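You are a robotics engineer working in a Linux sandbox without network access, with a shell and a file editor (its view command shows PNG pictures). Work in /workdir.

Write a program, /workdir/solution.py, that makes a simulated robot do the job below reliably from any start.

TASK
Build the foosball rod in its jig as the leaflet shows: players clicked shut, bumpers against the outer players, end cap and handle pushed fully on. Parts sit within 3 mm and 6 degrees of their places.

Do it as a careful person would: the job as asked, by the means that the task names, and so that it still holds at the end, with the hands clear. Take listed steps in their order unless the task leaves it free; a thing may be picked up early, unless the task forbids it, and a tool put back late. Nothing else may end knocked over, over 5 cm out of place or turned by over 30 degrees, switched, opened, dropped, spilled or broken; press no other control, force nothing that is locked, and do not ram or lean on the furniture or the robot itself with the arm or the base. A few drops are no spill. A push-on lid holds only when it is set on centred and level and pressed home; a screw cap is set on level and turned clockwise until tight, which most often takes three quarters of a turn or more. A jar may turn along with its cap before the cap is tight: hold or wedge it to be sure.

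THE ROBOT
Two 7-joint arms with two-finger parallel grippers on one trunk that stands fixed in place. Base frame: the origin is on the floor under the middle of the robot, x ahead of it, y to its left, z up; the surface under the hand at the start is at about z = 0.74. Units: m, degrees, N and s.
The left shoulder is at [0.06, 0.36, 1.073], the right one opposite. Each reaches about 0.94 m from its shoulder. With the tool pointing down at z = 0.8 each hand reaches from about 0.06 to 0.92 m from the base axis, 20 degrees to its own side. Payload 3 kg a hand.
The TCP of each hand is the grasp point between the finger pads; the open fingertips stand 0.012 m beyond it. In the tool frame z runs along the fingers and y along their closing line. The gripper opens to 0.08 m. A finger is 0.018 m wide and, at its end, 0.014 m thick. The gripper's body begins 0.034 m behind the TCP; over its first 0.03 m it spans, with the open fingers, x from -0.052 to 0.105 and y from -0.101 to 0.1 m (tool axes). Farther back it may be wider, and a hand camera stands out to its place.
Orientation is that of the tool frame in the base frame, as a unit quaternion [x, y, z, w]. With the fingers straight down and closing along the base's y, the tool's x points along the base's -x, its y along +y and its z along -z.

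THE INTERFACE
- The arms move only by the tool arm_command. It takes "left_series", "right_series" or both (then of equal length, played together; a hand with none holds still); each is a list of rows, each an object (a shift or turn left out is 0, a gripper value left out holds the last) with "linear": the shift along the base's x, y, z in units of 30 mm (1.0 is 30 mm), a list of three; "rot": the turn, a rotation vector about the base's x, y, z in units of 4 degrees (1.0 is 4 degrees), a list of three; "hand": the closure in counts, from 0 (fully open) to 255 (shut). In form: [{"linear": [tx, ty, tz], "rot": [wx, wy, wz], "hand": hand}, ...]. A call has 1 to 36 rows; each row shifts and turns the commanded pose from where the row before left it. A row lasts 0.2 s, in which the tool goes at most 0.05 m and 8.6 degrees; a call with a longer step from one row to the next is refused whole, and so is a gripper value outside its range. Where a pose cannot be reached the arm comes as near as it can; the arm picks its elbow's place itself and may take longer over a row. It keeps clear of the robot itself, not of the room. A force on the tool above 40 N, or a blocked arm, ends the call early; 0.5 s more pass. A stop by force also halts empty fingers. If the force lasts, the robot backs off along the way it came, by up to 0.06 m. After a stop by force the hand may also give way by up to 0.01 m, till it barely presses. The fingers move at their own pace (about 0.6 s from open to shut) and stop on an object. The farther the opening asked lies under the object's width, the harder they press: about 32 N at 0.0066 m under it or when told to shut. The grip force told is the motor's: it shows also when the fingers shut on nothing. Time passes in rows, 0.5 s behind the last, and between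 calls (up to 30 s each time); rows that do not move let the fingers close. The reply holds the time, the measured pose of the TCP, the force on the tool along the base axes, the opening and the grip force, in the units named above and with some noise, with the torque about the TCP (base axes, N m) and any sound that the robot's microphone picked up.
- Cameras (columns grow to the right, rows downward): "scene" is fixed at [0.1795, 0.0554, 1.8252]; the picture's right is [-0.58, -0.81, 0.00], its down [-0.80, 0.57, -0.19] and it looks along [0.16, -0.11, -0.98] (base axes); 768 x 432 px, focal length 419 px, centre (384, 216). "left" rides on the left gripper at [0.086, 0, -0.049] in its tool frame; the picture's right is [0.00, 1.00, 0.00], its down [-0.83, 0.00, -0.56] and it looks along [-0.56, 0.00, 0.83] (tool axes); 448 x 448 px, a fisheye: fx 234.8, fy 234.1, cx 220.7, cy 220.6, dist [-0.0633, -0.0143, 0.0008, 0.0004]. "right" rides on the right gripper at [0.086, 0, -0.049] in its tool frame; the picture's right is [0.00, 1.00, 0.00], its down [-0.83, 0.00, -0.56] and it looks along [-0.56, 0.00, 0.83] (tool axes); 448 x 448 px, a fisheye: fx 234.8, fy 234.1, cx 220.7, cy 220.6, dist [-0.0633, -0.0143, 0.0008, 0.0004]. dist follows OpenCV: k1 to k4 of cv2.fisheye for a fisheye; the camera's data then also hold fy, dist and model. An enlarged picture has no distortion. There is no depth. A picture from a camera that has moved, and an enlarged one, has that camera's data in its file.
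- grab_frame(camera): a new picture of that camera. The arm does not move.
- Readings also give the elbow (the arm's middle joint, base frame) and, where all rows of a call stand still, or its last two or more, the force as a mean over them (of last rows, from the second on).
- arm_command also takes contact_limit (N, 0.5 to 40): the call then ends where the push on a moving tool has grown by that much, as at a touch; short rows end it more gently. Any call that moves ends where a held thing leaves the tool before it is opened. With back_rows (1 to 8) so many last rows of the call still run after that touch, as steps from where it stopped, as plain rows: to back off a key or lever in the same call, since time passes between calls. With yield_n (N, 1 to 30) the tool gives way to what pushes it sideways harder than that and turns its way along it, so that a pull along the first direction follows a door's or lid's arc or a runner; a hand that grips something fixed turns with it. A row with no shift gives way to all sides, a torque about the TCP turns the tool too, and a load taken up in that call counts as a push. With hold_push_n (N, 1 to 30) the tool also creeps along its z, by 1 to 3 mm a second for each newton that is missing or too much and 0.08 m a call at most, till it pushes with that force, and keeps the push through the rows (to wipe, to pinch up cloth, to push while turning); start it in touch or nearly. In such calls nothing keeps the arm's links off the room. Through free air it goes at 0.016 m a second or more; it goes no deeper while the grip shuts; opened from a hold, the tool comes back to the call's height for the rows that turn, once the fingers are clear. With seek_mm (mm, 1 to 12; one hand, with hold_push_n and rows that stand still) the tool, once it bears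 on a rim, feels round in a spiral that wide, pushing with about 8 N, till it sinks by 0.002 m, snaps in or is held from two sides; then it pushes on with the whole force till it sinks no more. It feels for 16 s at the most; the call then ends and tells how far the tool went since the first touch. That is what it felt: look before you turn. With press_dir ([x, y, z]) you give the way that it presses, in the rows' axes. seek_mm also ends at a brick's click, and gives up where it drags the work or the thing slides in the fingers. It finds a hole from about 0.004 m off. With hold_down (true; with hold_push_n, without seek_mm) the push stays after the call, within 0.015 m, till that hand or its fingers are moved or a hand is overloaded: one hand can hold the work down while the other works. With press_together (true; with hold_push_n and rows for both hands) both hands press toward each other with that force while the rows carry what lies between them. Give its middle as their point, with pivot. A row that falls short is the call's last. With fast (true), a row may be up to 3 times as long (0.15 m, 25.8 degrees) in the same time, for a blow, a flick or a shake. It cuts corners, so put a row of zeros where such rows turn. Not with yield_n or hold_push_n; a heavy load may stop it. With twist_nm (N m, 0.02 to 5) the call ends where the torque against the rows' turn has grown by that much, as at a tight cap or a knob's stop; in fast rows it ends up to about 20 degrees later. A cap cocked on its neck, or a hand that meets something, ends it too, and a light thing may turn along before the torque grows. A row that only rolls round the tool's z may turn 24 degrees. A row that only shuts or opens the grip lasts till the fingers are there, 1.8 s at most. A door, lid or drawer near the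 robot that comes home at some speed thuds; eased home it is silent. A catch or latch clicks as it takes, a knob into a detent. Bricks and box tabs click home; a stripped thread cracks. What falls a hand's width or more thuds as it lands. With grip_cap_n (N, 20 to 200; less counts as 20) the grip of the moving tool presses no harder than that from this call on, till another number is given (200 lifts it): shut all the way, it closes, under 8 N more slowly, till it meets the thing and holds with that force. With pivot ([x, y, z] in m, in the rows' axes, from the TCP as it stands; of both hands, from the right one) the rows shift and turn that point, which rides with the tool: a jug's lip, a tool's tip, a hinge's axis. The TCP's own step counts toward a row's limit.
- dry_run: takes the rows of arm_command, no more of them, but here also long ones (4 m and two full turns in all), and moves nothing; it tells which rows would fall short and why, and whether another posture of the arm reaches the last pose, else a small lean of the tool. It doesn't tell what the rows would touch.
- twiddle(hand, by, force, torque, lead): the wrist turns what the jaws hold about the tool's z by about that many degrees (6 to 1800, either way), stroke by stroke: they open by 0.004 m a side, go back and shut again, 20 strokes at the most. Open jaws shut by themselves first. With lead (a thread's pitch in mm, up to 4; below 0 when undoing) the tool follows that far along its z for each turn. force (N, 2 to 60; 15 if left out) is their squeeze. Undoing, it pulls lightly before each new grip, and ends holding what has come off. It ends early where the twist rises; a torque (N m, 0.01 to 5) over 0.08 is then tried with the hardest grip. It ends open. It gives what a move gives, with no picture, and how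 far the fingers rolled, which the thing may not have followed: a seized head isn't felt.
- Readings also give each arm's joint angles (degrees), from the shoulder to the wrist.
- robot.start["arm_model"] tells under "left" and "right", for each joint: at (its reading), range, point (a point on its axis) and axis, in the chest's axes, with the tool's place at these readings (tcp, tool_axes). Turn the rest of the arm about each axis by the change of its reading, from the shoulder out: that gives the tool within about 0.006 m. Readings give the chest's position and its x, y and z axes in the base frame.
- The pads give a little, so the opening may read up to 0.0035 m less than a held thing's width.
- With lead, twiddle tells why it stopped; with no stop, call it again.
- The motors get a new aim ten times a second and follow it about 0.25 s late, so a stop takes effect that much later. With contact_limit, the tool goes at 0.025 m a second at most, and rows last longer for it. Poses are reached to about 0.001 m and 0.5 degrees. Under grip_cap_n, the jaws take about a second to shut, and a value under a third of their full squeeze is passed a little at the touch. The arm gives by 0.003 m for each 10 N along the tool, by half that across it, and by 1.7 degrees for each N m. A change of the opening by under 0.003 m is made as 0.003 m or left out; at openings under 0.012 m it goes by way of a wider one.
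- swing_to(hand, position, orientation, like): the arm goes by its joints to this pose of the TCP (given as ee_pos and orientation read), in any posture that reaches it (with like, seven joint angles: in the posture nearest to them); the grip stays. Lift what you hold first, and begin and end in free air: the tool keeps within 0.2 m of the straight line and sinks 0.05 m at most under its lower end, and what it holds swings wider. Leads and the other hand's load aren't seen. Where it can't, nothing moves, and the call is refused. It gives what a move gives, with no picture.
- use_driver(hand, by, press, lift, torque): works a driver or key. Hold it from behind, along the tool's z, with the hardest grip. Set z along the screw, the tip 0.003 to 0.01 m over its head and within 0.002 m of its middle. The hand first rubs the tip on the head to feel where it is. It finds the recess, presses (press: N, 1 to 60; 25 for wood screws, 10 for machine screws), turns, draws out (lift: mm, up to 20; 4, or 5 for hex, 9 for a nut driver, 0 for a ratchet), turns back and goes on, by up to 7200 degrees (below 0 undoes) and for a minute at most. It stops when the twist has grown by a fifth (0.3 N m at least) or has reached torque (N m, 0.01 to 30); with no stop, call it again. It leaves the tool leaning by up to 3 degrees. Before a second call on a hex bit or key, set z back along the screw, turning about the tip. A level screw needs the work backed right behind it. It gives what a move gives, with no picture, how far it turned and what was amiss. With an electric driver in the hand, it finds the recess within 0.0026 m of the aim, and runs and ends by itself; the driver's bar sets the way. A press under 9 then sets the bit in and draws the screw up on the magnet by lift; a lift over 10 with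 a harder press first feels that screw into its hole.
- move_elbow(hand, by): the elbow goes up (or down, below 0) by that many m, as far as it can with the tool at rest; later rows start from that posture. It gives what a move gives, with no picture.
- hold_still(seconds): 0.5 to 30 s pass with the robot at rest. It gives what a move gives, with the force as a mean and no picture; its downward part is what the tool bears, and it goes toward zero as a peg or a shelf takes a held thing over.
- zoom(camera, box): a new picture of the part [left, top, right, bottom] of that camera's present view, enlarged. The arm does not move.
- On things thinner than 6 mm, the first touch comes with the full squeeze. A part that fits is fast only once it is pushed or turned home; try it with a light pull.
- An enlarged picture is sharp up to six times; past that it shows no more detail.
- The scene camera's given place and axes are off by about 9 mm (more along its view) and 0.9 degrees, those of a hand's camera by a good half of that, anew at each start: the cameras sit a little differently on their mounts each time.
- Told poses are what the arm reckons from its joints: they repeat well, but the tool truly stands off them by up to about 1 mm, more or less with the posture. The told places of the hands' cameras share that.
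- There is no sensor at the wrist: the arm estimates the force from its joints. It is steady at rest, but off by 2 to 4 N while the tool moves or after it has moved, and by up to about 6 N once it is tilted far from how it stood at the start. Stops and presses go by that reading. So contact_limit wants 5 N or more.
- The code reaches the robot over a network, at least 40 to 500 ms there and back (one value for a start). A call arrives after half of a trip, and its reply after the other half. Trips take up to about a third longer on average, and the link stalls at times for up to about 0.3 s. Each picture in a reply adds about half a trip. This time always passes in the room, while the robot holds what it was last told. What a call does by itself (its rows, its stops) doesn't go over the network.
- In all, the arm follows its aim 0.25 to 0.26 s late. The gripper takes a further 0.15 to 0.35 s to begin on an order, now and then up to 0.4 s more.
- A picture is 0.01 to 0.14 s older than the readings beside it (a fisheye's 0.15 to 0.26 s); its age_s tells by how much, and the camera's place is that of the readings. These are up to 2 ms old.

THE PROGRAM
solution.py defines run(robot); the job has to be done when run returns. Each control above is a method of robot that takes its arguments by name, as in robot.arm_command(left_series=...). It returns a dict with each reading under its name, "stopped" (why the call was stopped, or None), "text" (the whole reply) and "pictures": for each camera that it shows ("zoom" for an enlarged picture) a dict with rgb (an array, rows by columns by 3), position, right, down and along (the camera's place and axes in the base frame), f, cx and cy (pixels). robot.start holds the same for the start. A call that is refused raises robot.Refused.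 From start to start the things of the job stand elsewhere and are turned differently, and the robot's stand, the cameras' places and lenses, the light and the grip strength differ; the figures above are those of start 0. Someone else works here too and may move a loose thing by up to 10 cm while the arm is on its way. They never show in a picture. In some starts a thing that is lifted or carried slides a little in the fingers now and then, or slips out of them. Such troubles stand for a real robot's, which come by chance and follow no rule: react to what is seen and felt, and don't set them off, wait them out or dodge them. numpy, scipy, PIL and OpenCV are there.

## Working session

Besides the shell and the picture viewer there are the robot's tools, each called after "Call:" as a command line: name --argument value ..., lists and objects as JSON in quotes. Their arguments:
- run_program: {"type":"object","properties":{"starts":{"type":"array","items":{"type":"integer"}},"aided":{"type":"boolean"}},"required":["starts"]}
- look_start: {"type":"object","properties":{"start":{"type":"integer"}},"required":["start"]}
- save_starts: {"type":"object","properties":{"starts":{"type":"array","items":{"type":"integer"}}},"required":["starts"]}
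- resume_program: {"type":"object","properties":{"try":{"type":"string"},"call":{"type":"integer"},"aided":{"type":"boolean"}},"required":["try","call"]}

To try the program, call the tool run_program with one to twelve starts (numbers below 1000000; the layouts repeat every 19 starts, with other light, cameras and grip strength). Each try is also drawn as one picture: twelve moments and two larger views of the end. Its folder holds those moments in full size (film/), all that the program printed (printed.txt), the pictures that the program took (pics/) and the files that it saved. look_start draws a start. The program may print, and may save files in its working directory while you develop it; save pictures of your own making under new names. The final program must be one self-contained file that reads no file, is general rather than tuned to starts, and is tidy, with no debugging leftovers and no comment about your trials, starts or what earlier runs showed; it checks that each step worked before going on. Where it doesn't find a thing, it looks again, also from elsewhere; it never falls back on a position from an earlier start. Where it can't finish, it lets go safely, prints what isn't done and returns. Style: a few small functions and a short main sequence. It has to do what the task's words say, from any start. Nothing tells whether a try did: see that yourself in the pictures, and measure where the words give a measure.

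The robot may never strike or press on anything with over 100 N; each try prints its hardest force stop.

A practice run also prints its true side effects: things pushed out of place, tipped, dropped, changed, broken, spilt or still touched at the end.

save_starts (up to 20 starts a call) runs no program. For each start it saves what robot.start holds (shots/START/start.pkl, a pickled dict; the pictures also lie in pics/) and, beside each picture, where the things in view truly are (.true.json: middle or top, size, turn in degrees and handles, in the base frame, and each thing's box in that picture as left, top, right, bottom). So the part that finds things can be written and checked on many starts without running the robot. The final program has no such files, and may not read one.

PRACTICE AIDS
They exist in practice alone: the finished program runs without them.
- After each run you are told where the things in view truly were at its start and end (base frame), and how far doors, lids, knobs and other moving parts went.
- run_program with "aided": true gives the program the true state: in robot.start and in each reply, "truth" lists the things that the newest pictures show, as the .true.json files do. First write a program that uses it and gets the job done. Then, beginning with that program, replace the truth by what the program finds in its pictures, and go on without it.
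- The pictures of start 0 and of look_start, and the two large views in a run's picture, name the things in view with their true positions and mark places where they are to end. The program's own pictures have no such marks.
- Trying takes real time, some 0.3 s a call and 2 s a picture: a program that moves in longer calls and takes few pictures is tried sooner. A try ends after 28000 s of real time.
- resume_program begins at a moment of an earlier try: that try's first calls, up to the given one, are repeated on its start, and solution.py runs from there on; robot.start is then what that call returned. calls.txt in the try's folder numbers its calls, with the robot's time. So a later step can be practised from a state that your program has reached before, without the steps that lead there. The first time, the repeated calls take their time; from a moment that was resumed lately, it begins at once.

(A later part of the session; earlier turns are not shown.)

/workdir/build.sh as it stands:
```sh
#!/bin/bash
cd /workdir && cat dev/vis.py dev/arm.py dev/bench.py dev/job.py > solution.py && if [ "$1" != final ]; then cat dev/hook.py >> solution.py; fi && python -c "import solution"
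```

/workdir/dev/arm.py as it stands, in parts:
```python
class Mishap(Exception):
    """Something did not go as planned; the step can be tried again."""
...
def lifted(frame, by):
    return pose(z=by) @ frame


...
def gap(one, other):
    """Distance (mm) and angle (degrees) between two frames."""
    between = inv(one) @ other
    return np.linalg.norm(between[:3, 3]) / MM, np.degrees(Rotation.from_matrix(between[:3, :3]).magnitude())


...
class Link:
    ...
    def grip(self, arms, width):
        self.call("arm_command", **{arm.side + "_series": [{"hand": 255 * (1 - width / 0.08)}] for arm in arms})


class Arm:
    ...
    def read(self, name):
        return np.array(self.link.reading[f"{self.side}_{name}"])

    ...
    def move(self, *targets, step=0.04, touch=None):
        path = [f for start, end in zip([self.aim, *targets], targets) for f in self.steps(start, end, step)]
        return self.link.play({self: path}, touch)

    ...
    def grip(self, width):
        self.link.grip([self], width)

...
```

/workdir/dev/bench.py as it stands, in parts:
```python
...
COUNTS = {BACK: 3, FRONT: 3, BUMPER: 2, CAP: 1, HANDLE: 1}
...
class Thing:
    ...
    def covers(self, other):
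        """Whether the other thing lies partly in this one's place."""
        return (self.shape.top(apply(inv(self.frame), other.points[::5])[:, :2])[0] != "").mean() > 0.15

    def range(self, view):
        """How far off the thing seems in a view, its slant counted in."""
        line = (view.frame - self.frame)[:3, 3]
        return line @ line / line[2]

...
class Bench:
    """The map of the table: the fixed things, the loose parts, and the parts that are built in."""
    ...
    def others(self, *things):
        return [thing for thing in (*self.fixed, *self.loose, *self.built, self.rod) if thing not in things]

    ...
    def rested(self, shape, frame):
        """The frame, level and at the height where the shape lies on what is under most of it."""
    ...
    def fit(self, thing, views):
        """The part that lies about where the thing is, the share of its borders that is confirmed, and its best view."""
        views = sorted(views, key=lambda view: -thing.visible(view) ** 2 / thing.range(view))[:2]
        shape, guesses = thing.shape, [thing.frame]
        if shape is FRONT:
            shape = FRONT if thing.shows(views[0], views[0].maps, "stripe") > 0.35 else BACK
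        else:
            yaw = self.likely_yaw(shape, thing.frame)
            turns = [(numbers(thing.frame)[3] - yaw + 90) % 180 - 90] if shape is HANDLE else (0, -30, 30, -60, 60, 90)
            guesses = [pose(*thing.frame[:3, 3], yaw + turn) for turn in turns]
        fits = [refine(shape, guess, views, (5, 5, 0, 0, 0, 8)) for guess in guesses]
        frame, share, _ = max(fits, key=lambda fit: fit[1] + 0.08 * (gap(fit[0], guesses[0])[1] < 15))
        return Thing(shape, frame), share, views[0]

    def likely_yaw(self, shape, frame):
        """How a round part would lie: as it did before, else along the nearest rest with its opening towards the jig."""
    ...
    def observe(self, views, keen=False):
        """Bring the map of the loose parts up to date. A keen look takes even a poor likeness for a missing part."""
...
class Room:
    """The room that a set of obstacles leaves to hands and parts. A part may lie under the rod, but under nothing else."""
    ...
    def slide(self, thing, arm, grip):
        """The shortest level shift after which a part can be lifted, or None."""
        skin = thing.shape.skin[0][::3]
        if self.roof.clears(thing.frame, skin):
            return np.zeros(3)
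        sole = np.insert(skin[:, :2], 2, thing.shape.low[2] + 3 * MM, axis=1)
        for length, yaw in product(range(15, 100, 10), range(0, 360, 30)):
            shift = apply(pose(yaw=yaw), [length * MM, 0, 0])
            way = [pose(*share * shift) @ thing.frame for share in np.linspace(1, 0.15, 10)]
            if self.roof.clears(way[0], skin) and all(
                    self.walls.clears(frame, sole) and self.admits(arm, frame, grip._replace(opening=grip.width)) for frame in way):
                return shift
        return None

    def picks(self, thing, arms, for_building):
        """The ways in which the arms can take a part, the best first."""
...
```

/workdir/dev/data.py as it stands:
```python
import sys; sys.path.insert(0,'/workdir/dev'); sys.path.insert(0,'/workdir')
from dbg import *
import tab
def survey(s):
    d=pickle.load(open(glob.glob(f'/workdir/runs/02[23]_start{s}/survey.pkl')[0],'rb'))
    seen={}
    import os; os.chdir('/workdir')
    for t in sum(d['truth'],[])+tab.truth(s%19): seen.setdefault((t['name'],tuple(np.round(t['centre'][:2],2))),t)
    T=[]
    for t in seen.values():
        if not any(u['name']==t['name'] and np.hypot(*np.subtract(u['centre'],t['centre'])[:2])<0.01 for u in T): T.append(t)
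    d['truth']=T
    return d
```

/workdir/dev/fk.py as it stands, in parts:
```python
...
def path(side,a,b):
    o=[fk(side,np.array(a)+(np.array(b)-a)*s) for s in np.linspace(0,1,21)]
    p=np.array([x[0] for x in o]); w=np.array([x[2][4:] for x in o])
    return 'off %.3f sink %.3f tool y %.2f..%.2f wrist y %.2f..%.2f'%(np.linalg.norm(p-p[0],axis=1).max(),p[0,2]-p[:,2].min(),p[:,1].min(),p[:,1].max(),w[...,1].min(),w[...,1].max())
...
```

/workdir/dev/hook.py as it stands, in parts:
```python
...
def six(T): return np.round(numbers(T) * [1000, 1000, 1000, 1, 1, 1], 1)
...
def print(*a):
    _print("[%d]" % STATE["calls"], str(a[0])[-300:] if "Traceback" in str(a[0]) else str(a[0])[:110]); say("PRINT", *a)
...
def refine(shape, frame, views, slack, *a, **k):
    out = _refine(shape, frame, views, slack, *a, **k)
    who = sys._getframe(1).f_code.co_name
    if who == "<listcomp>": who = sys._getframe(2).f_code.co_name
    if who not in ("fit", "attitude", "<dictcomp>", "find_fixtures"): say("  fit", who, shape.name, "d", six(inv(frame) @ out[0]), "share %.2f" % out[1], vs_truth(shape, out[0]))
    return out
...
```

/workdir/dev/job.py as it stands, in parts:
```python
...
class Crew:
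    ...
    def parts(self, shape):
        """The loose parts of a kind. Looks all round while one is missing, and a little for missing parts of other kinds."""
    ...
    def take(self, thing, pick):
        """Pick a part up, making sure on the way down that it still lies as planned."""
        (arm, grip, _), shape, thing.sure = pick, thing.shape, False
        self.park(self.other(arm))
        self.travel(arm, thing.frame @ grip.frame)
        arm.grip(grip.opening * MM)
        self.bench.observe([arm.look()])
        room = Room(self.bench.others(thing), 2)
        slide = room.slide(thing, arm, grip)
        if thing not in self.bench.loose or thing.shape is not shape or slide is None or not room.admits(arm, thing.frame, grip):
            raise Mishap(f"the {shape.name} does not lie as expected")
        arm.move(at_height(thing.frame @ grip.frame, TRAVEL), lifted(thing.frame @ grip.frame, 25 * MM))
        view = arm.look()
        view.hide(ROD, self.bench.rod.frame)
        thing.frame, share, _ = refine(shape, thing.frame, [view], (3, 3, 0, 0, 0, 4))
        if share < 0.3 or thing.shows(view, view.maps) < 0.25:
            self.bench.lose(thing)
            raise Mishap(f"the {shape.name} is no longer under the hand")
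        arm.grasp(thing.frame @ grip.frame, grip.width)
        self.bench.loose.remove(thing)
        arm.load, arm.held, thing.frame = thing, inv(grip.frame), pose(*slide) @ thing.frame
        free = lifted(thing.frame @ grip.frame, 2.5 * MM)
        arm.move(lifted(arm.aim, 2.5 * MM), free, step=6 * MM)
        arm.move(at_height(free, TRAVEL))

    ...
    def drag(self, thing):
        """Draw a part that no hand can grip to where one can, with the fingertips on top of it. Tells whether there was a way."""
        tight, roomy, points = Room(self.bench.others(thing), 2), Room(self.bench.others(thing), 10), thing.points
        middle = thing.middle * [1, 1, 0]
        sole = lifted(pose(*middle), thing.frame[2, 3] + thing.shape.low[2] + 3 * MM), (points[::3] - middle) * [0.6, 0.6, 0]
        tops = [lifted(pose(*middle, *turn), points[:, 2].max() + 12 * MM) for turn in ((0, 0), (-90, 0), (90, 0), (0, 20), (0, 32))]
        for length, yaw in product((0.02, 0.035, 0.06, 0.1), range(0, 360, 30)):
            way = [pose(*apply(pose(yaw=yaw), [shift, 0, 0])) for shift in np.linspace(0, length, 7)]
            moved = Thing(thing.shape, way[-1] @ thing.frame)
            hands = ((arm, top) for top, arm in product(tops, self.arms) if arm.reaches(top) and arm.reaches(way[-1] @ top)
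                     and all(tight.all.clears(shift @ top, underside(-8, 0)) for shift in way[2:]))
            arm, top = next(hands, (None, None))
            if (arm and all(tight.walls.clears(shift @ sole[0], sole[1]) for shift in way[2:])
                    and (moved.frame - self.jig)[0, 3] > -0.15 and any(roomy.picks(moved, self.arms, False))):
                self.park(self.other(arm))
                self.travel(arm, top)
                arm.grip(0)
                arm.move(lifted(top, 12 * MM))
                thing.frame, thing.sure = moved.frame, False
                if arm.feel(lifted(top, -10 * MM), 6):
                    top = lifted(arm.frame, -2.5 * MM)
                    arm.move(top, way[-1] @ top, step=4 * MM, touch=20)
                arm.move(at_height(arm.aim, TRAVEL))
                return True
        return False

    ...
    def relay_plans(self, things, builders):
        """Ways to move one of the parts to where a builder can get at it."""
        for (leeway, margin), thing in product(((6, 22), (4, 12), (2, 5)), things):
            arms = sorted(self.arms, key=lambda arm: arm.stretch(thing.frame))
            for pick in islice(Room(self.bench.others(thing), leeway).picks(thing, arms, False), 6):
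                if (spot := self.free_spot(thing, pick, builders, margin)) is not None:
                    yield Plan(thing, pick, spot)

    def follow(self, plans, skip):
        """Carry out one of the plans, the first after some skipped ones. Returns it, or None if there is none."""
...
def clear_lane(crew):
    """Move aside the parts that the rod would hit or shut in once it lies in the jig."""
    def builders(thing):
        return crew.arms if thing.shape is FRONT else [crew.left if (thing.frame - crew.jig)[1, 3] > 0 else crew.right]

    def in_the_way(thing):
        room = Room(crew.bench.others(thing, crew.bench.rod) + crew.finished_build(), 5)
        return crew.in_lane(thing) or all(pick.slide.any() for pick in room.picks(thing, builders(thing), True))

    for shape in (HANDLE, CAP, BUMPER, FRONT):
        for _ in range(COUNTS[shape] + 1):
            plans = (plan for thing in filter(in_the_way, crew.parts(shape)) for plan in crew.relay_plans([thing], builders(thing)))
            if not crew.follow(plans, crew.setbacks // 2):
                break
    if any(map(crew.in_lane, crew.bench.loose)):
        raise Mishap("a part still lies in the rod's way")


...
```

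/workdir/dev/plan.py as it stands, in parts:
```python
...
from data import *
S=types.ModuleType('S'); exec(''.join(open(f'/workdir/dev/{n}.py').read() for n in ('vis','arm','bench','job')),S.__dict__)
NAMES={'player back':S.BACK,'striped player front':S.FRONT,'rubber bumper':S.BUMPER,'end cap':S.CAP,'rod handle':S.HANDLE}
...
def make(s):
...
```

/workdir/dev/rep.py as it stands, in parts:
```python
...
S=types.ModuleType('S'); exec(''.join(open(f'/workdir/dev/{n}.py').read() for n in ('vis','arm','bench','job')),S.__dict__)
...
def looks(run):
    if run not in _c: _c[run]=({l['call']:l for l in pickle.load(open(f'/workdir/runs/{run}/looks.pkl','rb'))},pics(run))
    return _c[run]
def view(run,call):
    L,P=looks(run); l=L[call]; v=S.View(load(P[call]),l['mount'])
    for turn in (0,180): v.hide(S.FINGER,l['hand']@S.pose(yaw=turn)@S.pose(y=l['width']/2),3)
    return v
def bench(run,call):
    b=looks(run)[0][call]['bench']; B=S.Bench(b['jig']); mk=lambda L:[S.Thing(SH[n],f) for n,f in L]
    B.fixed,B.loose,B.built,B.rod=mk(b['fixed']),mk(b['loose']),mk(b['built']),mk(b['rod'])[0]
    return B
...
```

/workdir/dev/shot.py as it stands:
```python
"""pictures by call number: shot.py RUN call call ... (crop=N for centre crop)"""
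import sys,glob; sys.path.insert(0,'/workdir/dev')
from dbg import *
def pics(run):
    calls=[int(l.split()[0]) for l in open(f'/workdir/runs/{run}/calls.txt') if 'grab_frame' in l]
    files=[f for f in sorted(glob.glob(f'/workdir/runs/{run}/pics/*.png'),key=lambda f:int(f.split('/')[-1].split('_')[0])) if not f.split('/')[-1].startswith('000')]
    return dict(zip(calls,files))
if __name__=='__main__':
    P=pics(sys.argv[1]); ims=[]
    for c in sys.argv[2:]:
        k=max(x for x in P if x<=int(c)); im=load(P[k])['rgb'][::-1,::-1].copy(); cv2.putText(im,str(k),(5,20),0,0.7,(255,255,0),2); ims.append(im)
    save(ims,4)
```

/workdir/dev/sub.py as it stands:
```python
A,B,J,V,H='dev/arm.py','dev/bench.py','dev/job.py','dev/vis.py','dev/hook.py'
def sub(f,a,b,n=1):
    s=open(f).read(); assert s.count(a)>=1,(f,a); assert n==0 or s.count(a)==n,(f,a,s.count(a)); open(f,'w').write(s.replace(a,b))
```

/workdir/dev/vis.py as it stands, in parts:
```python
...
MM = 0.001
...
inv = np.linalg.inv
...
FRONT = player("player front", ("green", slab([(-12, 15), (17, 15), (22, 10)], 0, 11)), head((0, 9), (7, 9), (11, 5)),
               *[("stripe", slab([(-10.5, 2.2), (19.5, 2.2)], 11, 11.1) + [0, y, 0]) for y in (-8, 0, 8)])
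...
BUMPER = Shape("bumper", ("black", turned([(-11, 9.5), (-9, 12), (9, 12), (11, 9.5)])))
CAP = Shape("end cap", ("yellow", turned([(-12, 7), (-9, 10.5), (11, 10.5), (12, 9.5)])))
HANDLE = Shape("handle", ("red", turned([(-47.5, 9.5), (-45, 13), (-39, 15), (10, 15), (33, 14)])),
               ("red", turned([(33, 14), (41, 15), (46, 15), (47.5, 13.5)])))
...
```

```bash
cd /workdir && cat > /tmp/f.py <<'EOF'
import sys; sys.path.insert(0,'/workdir/dev')
from rep import *
run='058_start66'
L=looks(run)[0]; prev=None
for c in L:
    if L[c]['bench'] and c<480:
        caps=[f for n,f in L[c]['bench']['loose'] if n=='end cap']
        if caps:
            p=six(S.inv(L[c]['bench']['jig'])@caps[0])[:4].round(1).tolist()
            if p!=prev: print(c,L[c]['who'],p)
            prev=p
print([ (c,L[c]['who']) for c in L if c<140])
EOF
python /tmp/f.py
```

```text
46 take [2.4, 342.0, 15.5, -98.4]
48 take [10.8, 346.1, 10.5, -93.6]
141 take [2.8, 342.9, 15.5, -96.4]
[(4, 'view'), (7, 'view'), (9, 'view'), (11, 'view'), (13, 'view'), (15, 'view'), (17, 'view'), (20, 'view'), (22, 'view'), (24, 'view'), (26, 'view'), (28, 'view'), (30, 'view'), (32, 'view'), (34, 'view'), (36, 'view'), (39, 'view'), (41, 'view'), (43, 'view'), (46, 'take'), (48, 'take'), (59, 'look_at_load'), (69, 'confirm'), (73, 'take'), (75, 'take'), (85, 'look_at_load'), (93, 'confirm'), (97, 'take'), (99, 'take'), (111, 'lay_down'), (114, 'take'), (116, 'take'), (126, 'look_at_load'), (136, 'confirm'), (139, 'take')]
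```

```bash
cd /workdir && cp -r dev/old55 /tmp/old55 && cat > /tmp/e.py <<'EOF'
exec(open('dev/sub.py').read())
sub(J,'''    for shape in (HANDLE, CAP, BUMPER, FRONT):
        for _ in range(COUNTS[shape] + 1):
            plans = (plan for thing in filter(in_the_way, crew.parts(shape)) for plan in crew.relay_plans([thing], builders(thing)))
            if not crew.follow(plans, crew.setbacks // 2):
                break
    if any(map(crew.in_lane, crew.bench.loose)):
        raise Mishap("a part still lies in the rod's way")
''','''    for _ in range(9):
        things = [thing for shape in (HANDLE, CAP, BUMPER, FRONT) for thing in crew.parts(shape) if in_the_way(thing)]
        if not crew.follow((plan for thing in things for plan in crew.relay_plans([thing], builders(thing))), crew.setbacks // 2):
            break
    if (things and not crew.setbacks) or any(map(crew.in_lane, crew.bench.loose)):
        for thing in things:
            thing.sure = False
        raise Mishap("a part still lies in the rod's way")
''')
sub(B,'''        frame, share, _ = max(fits, key=lambda fit: fit[1] + 0.08 * (gap(fit[0], guesses[0])[1] < 15))
        return''','''        frame, share, _ = max(fits, key=lambda fit: fit[1] + 0.08 * (gap(fit[0], guesses[0])[1] < 15))
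        if gap(frame, self.rested(shape, frame))[0] > 1:
            frame, share, _ = refine(shape, self.rested(shape, frame), views, (5, 5, 0, 0, 0, 8), reaches=(8, 5, 3, 2, 1.2, 0.8))
        return''')
sub(B,"thing.shape.low[2] + 3 * MM, axis=1)\n        for length","thing.shape.low[2] + 5 * MM, axis=1)\n        for length")
sub(J,'''        free = lifted(thing.frame @ grip.frame, 2.5 * MM)
        arm.move(lifted(arm.aim, 2.5 * MM), free, step=6 * MM)''','''        free = lifted(thing.frame @ grip.frame, 4 * MM)
        arm.move(lifted(arm.aim, 4 * MM), free, step=6 * MM)''')
sub(J,'''        tight, roomy, points = Room(''','''        if any(rest.covers(thing) for rest in self.bench.fixed[3:]):
            return False
        tight, roomy, points = Room(''')
EOF
python /tmp/e.py; cat > /tmp/f.py <<'EOF'
import sys; sys.path.insert(0,'/workdir/dev')
from rep import *
run='058_start66'
v=view(run,46); B=bench(run,46)
f0=S.Bench.fit
def fit(self,t,views):
    o=f0(self,t,views)
    if t.shape is S.CAP: print(six(S.inv(B.jig)@t.frame)[:4],'->',six(S.inv(B.jig)@o[0].frame)[:4],round(o[1],2))
    return o
S.Bench.fit=fit
B.observe([v])
for t in B.loose: print(t.shape.name,six(S.inv(B.jig)@t.frame)[:4],round(t.range(v),2))
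EOF
python /tmp/f.py; python dev/rep.py 058_start66 46
```

```text
[  2.4  341.97  15.5  -98.4 ] -> [  3.69 344.12  15.5  -88.69] 0.67
[ 11.   345.    15.5   -0.03] -> [  2.9  343.62  15.5  -96.62] 0.86
[ -1.   345.    15.5   -0.03] -> [  2.81 343.58  15.5  -96.58] 0.85
[  5.   354.    15.5   44.97] -> [   5.87  347.69   15.5  -116.16] 0.38
[  5.   336.    15.5   44.97] -> [  2.84 343.55  15.5  -96.55] 0.84
[ 20.   351.    10.5   29.97] -> [  4.07 344.33  15.5  -86.87] 0.72
player back [-38.72 473.67   0.   151.7 ] 0.38
player back [-90.95 251.17   0.   -59.97] 0.17
player back [-170.85  270.57    0.     92.03] 0.16
player front [ -11.84 -426.45    0.     91.04] 4.77
player front [-117.75 -245.41    0.   -123.25] 2.72
player front [-140.17  -29.3     0.    112.83] 1.11
handle [  77.12 -392.91   20.     62.57] 5.46
end cap [  2.9  343.62  15.5  -96.62] 0.27
bumper [ 124.03 -301.76   17.     72.64] 4.36
bumper [ -7.55 256.53  17.   -90.18] 0.28
058_start66 46 new [] gone []
```

View /workdir/pics/m.png

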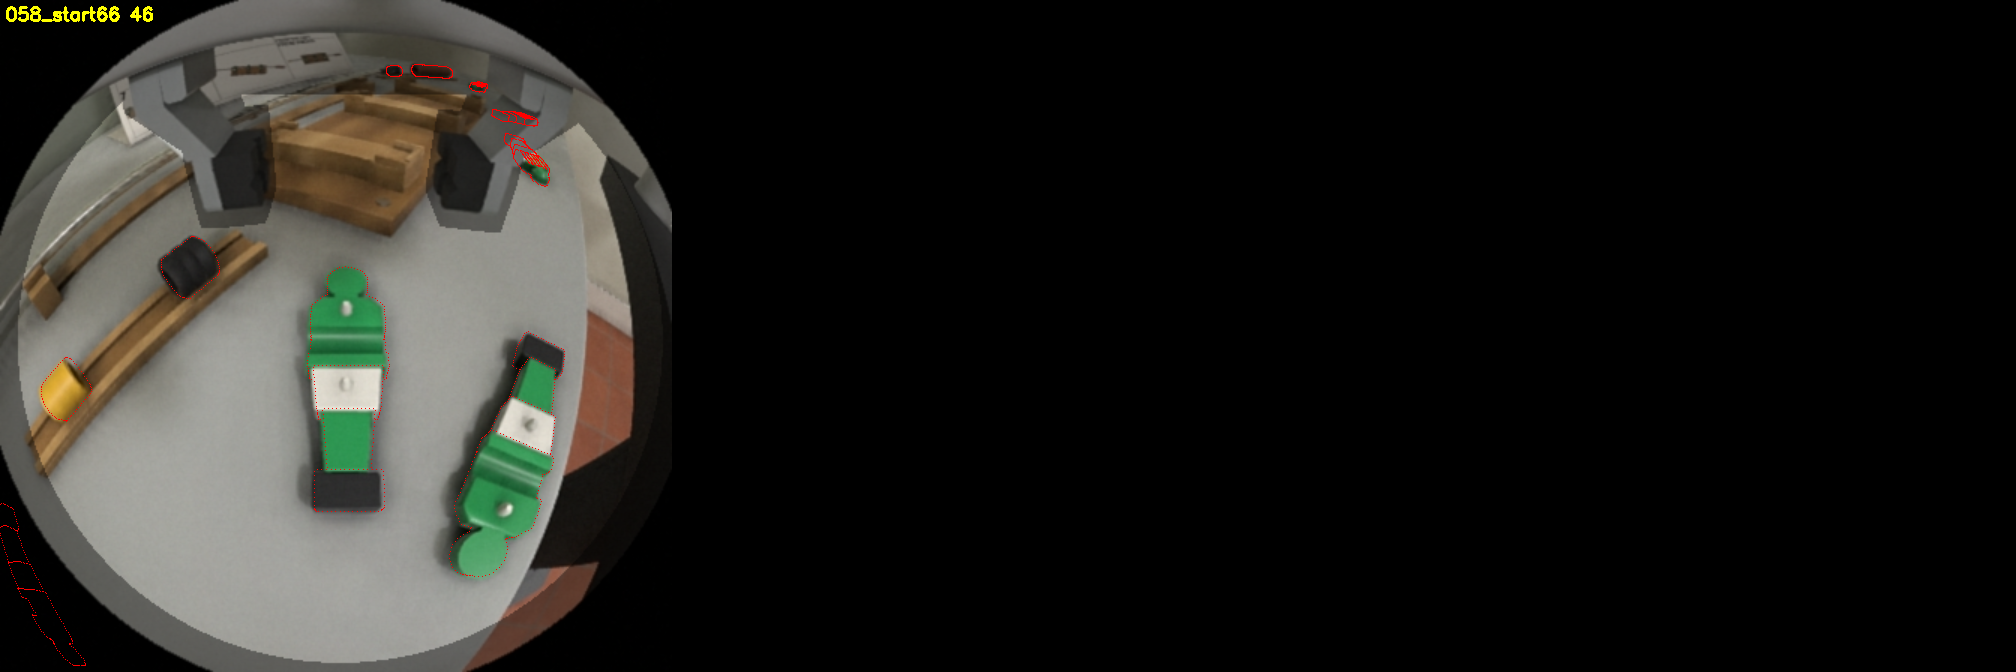

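```bash
cd /workdir && time python dev/plan.py 2>&1 | awk '{n=gsub(/->/,"->"); s=gsub(/slide/,"slide"); b=gsub(/!!!!!/,"!!!!!"); print $1, "relays",n,"slides",s,"bad",b,$NF}' | tr '\n' ';'; cat > /tmp/f.py <<'EOF'
import sys; sys.path.insert(0,'/workdir/dev')
from plan import *
c=make(28); B=c.bench; B.rod.frame=c.jig@S.AXIS
B.loose=[t for t in B.loose if t.shape is not S.BACK]
cap=B.parts(S.CAP)[0]; print(six(S.inv(c.jig)@cap.frame))
for p in S.Room(B.others(cap),4).picks(cap,[c.left],True): print(six(p.grip.frame),p.slide)
EOF
python /tmp/f.py
```

```text
0 relays 6 slides 0 bad 0 2s;1 relays 6 slides 0 bad 0 2s;2 relays 5 slides 0 bad 0 2s;3 relays 6 slides 0 bad 0 3s;4 relays 6 slides 0 bad 0 2s;5 relays 6 slides 0 bad 0 2s;6 relays 7 slides 0 bad 0 2s;7 relays 4 slides 0 bad 0 1s;8 relays 7 slides 0 bad 0 2s;9 relays 5 slides 0 bad 0 2s;10 relays 5 slides 1 bad 0 3s;11 relays 5 slides 1 bad 0 2s;12 relays 5 slides 0 bad 0 3s;13 relays 3 slides 0 bad 0 2s;14 relays 6 slides 1 bad 0 2s;15 relays 6 slides 1 bad 0 2s;16 relays 5 slides 1 bad 0 2s;17 relays 5 slides 0 bad 0 2s;18 relays 5 slides 1 bad 0 3s;[  3. 343.  16. -97.   0.   0.]
[0.  0.  6.5 0.  0.  0. ] [0.    0.015 0.   ]
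[0.  0.  6.5 0.  0.  0. ] [0.    0.015 0.   ]
real	0m42.484s
user	0m37.596s
sys	0m4.915s
```

```bash
cd /workdir && sed "s#/workdir/dev/{n}.py#/workdir/dev/old55/{n}.py#" dev/plan.py > /tmp/plan_old.py && python /tmp/plan_old.py 2>&1 | awk '{n=gsub(/->/,"->"); printf "%s:%d ", $1,n}'; python dev/plan.py | sed -n '1p;7p;9p' | cut -c1-600; ./build.sh
```

```text
0:6 1:6 2:5 3:6 4:6 5:6 6:7 7:4 8:7 9:5 10:5 11:5 12:5 13:3 14:6 15:6 16:5 17:5 18:5 0 bacR(2) bacL(2) bacL(-57f) ->[ 60 460 -90] bacL(2) | hanR(0) ->[ 120 -400   90] capL(0) ->[-60 380 -90] bumL(-2) ->[-120  260  -90] bumR(-2) ->[ 180 -340   90] froR(18) ->[ -80 -280    0] rod280/0 rod-280/0 froR(18) froR(18) froR(18) bumL(-2) bumR(-2) capL(0) hanR(0) 2s
6 bacL(2) bacR(2) bacL(2f) ->[ 20 440 -90] bacL(2) | hanR(0) ->[ 120 -400   90] capL(0) ->[  0 400 -90] bumL(0) ->[-120  220  -90] bumR(-2) ->[ 180 -360   90] froR(18f) ->[-100 -480   90] froR(32n) ->[ -40 -420   90] rod320/0 rod-280/0 froR(18) froR(18) froR(18) bumL(-2) bumR(-2) capL(0) hanR(0) 3s
8 bacR(2) bacL(2) ->[-140   60  -90] bacL(2) bacL(2f) ->[  0 480 -90] bacL(2) | hanR(0) ->[ 120 -440   90] capL(0) ->[ 20 380 -90] bumL(-2) ->[-120   60  -90] bumR(-2) ->[  40 -440   90] froR(18) ->[   0 -500    0] rod280/0 rod-280/0 froL(18) froR(18) froR(18) bumL(-2) bumR(-2) capL(0) hanR(0) 3s
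```

Call:
run_program --starts '[65]' --aided true

```text
start 65: the program ran to its end; ended at 875 s after 555 calls; force stops 0; side effects: none; picture: runs/064_start65/film.png
truly, at the start (base frame, m): player back middle [0.266, -0.019, 0.748], turned -121.0 degrees; player back middle [0.391, 0.464, 0.748], turned 87.0 degrees; player back middle [0.272, 0.17, 0.748], turned 173.0 degrees; steel rod middle [0.521, 0.02, 0.768], turned -1.0 degrees; rubber bumper middle [0.347, 0.25, 0.757], turned 77.0 degrees; rubber bumper middle [0.453, -0.228, 0.757], turned 2.0 degrees; end cap middle [0.367, 0.334, 0.756], turned -103.0 degrees; striped player front middle [0.347, -0.239, 0.745], turned 110.0 degrees; striped player front middle [0.554, -0.301, 0.745], turned 177.0 degrees; striped player front middle [0.332, -0.363, 0.745], turned -115.0 degrees; rod handle middle [0.457, -0.331, 0.76], turned 93.0 degrees; leaflet middle [0.698, 0.032, 0.873], turned -94.0 degrees; long parts rest middle [0.456, -0.298, 0.744], turned -88.0 degrees; rod rest middle [0.522, 0.02, 0.754], turned -91.0 degrees; short parts rest middle [0.357, 0.294, 0.744], turned -103.0 degrees; pencil middle [0.85, -0.48, 0.744], turned -62.0 degrees
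truly, at the end (base frame, m): player back middle [0.398, -0.13, 0.778], turned -90.0 degrees; player back middle [0.398, 0.129, 0.778], turned -90.0 degrees; player back middle [0.398, 0.0, 0.778], turned -90.0 degrees; steel rod middle [0.41, 0.001, 0.781], turned 0.0 degrees; rubber bumper middle [0.411, 0.155, 0.78], turned -179.0 degrees; rubber bumper middle [0.41, -0.156, 0.78], turned 0.0 degrees; end cap middle [0.411, 0.337, 0.78], turned 180.0 degrees; striped player front middle [0.398, 0.129, 0.787], turned -89.0 degrees; striped player front middle [0.398, 0.0, 0.787], turned -90.0 degrees; striped player front middle [0.398, -0.13, 0.787], turned -90.0 degrees; rod handle middle [0.409, -0.336, 0.781], turned 180.0 degrees; penetrating oil can middle [0.87, 0.54, 0.821], turned -80.0 degrees; pencil middle [0.85, -0.48, 0.744], turned -62.0 degrees; long parts rest middle [0.457, -0.298, 0.744], turned -88.0 degrees; bag of sugar middle [0.87, 0.9, 0.809], turned -102.0 degrees
[554] The foosball rod is built.
```

```bash
cd /workdir && cat dev/sum.py; grep "swing" runs/064_start65/log.txt | cut -c1-80 | head -20; mkdir -p dev/old64 && cp dev/{vis,arm,bench,job,hook}.py dev/old64/
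```

```text
"""compact summary: sum.py RUNPREFIX..."""
import sys,glob,re
for p in sys.argv[1:]:
  for f in sorted(glob.glob(f'/workdir/runs/{p}*/log.txt')):
    out=[];L=open(f).read().splitlines();n=0
    for l in L:
        if not l.startswith('['): continue
        c=l[1:].split()[0]; t=l.split('] ',1)[1].strip().replace('player ','').replace('end cap','cap')
        if t.startswith('->'): out.append(f"{c}:ex-"+'-'.join(t.split('[')[0].split()[1:]))
        elif t.startswith(('hand_over','tip_out','drag','REACH','REFUSED')): out.append(f"{c}:{t.split()[0]}")
        elif t.startswith('PRINT') and 'is built' not in t: out.append(f"{c}:!{t.split(': ')[-1][4:34]}!")
        elif t.startswith('RESULT'): out.append('=> '+' '.join(t.split()[2:6]))
        elif t.startswith(('take','STEP')): n=0
        elif t.startswith('fit look_at_load'):
            n+=1
            if n%3==1 and n>3: out.append(f"{c}:redo-{t.split()[2]}")
    print(f.split('/')[3],' '.join(out))
[37 68s] swing right [-24.  13.  -1. 116.   1.  51. -25.]
[69 120s] swing left [ 26.  21. -53. 115.  20.  54. -38.]
[70 122s] swing left [ 45.  51. -83. 112.  54.  72. -58.]
[89 155s] swing left [ 26.  21. -53. 115.  20.  54. -38.]
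[90 157s] swing left [-22.  13.  -1. 115.  -0.  52. -23.]
[115 195s] swing left [ 25.  21. -52. 115.  20.  54. -37.]
[116 197s] swing left [ 45.  51. -83. 111.  55.  72. -58.]
[136 228s] swing left [ 26.  22. -53. 114.  21.  55. -38.]
[137 230s] swing left [-23.  13.  -1. 115.   0.  52. -24.]
[180 295s] swing left [ 26.  21. -54. 115.  21.  54. -38.]
[181 296s] swing left [ 45.  51. -84. 112.  55.  72. -58.]
[200 327s] swing left [ 25.  21. -52. 115.  20.  54. -38.]
[201 330s] swing left [-23.  13.  -1. 115.   0.  52. -24.]
[220 361s] swing left [ 26.  22. -54. 114.  22.  55. -38.]
[221 364s] swing left [ 45.  51. -83. 111.  54.  72. -58.]
[240 397s] swing left [ 25.  21. -52. 115.  20.  54. -37.]
[241 399s] swing left [-23.  13.  -1. 115.  -0.  52. -24.]
[242 402s] swing right [ 26.  21. -54. 115.  21.  54. -38.]
[243 404s] swing right [ 45.  51. -83. 112.  55.  71. -59.]
[262 432s] swing right [ 25.  21. -52. 114.  20.  55. -38.]
```

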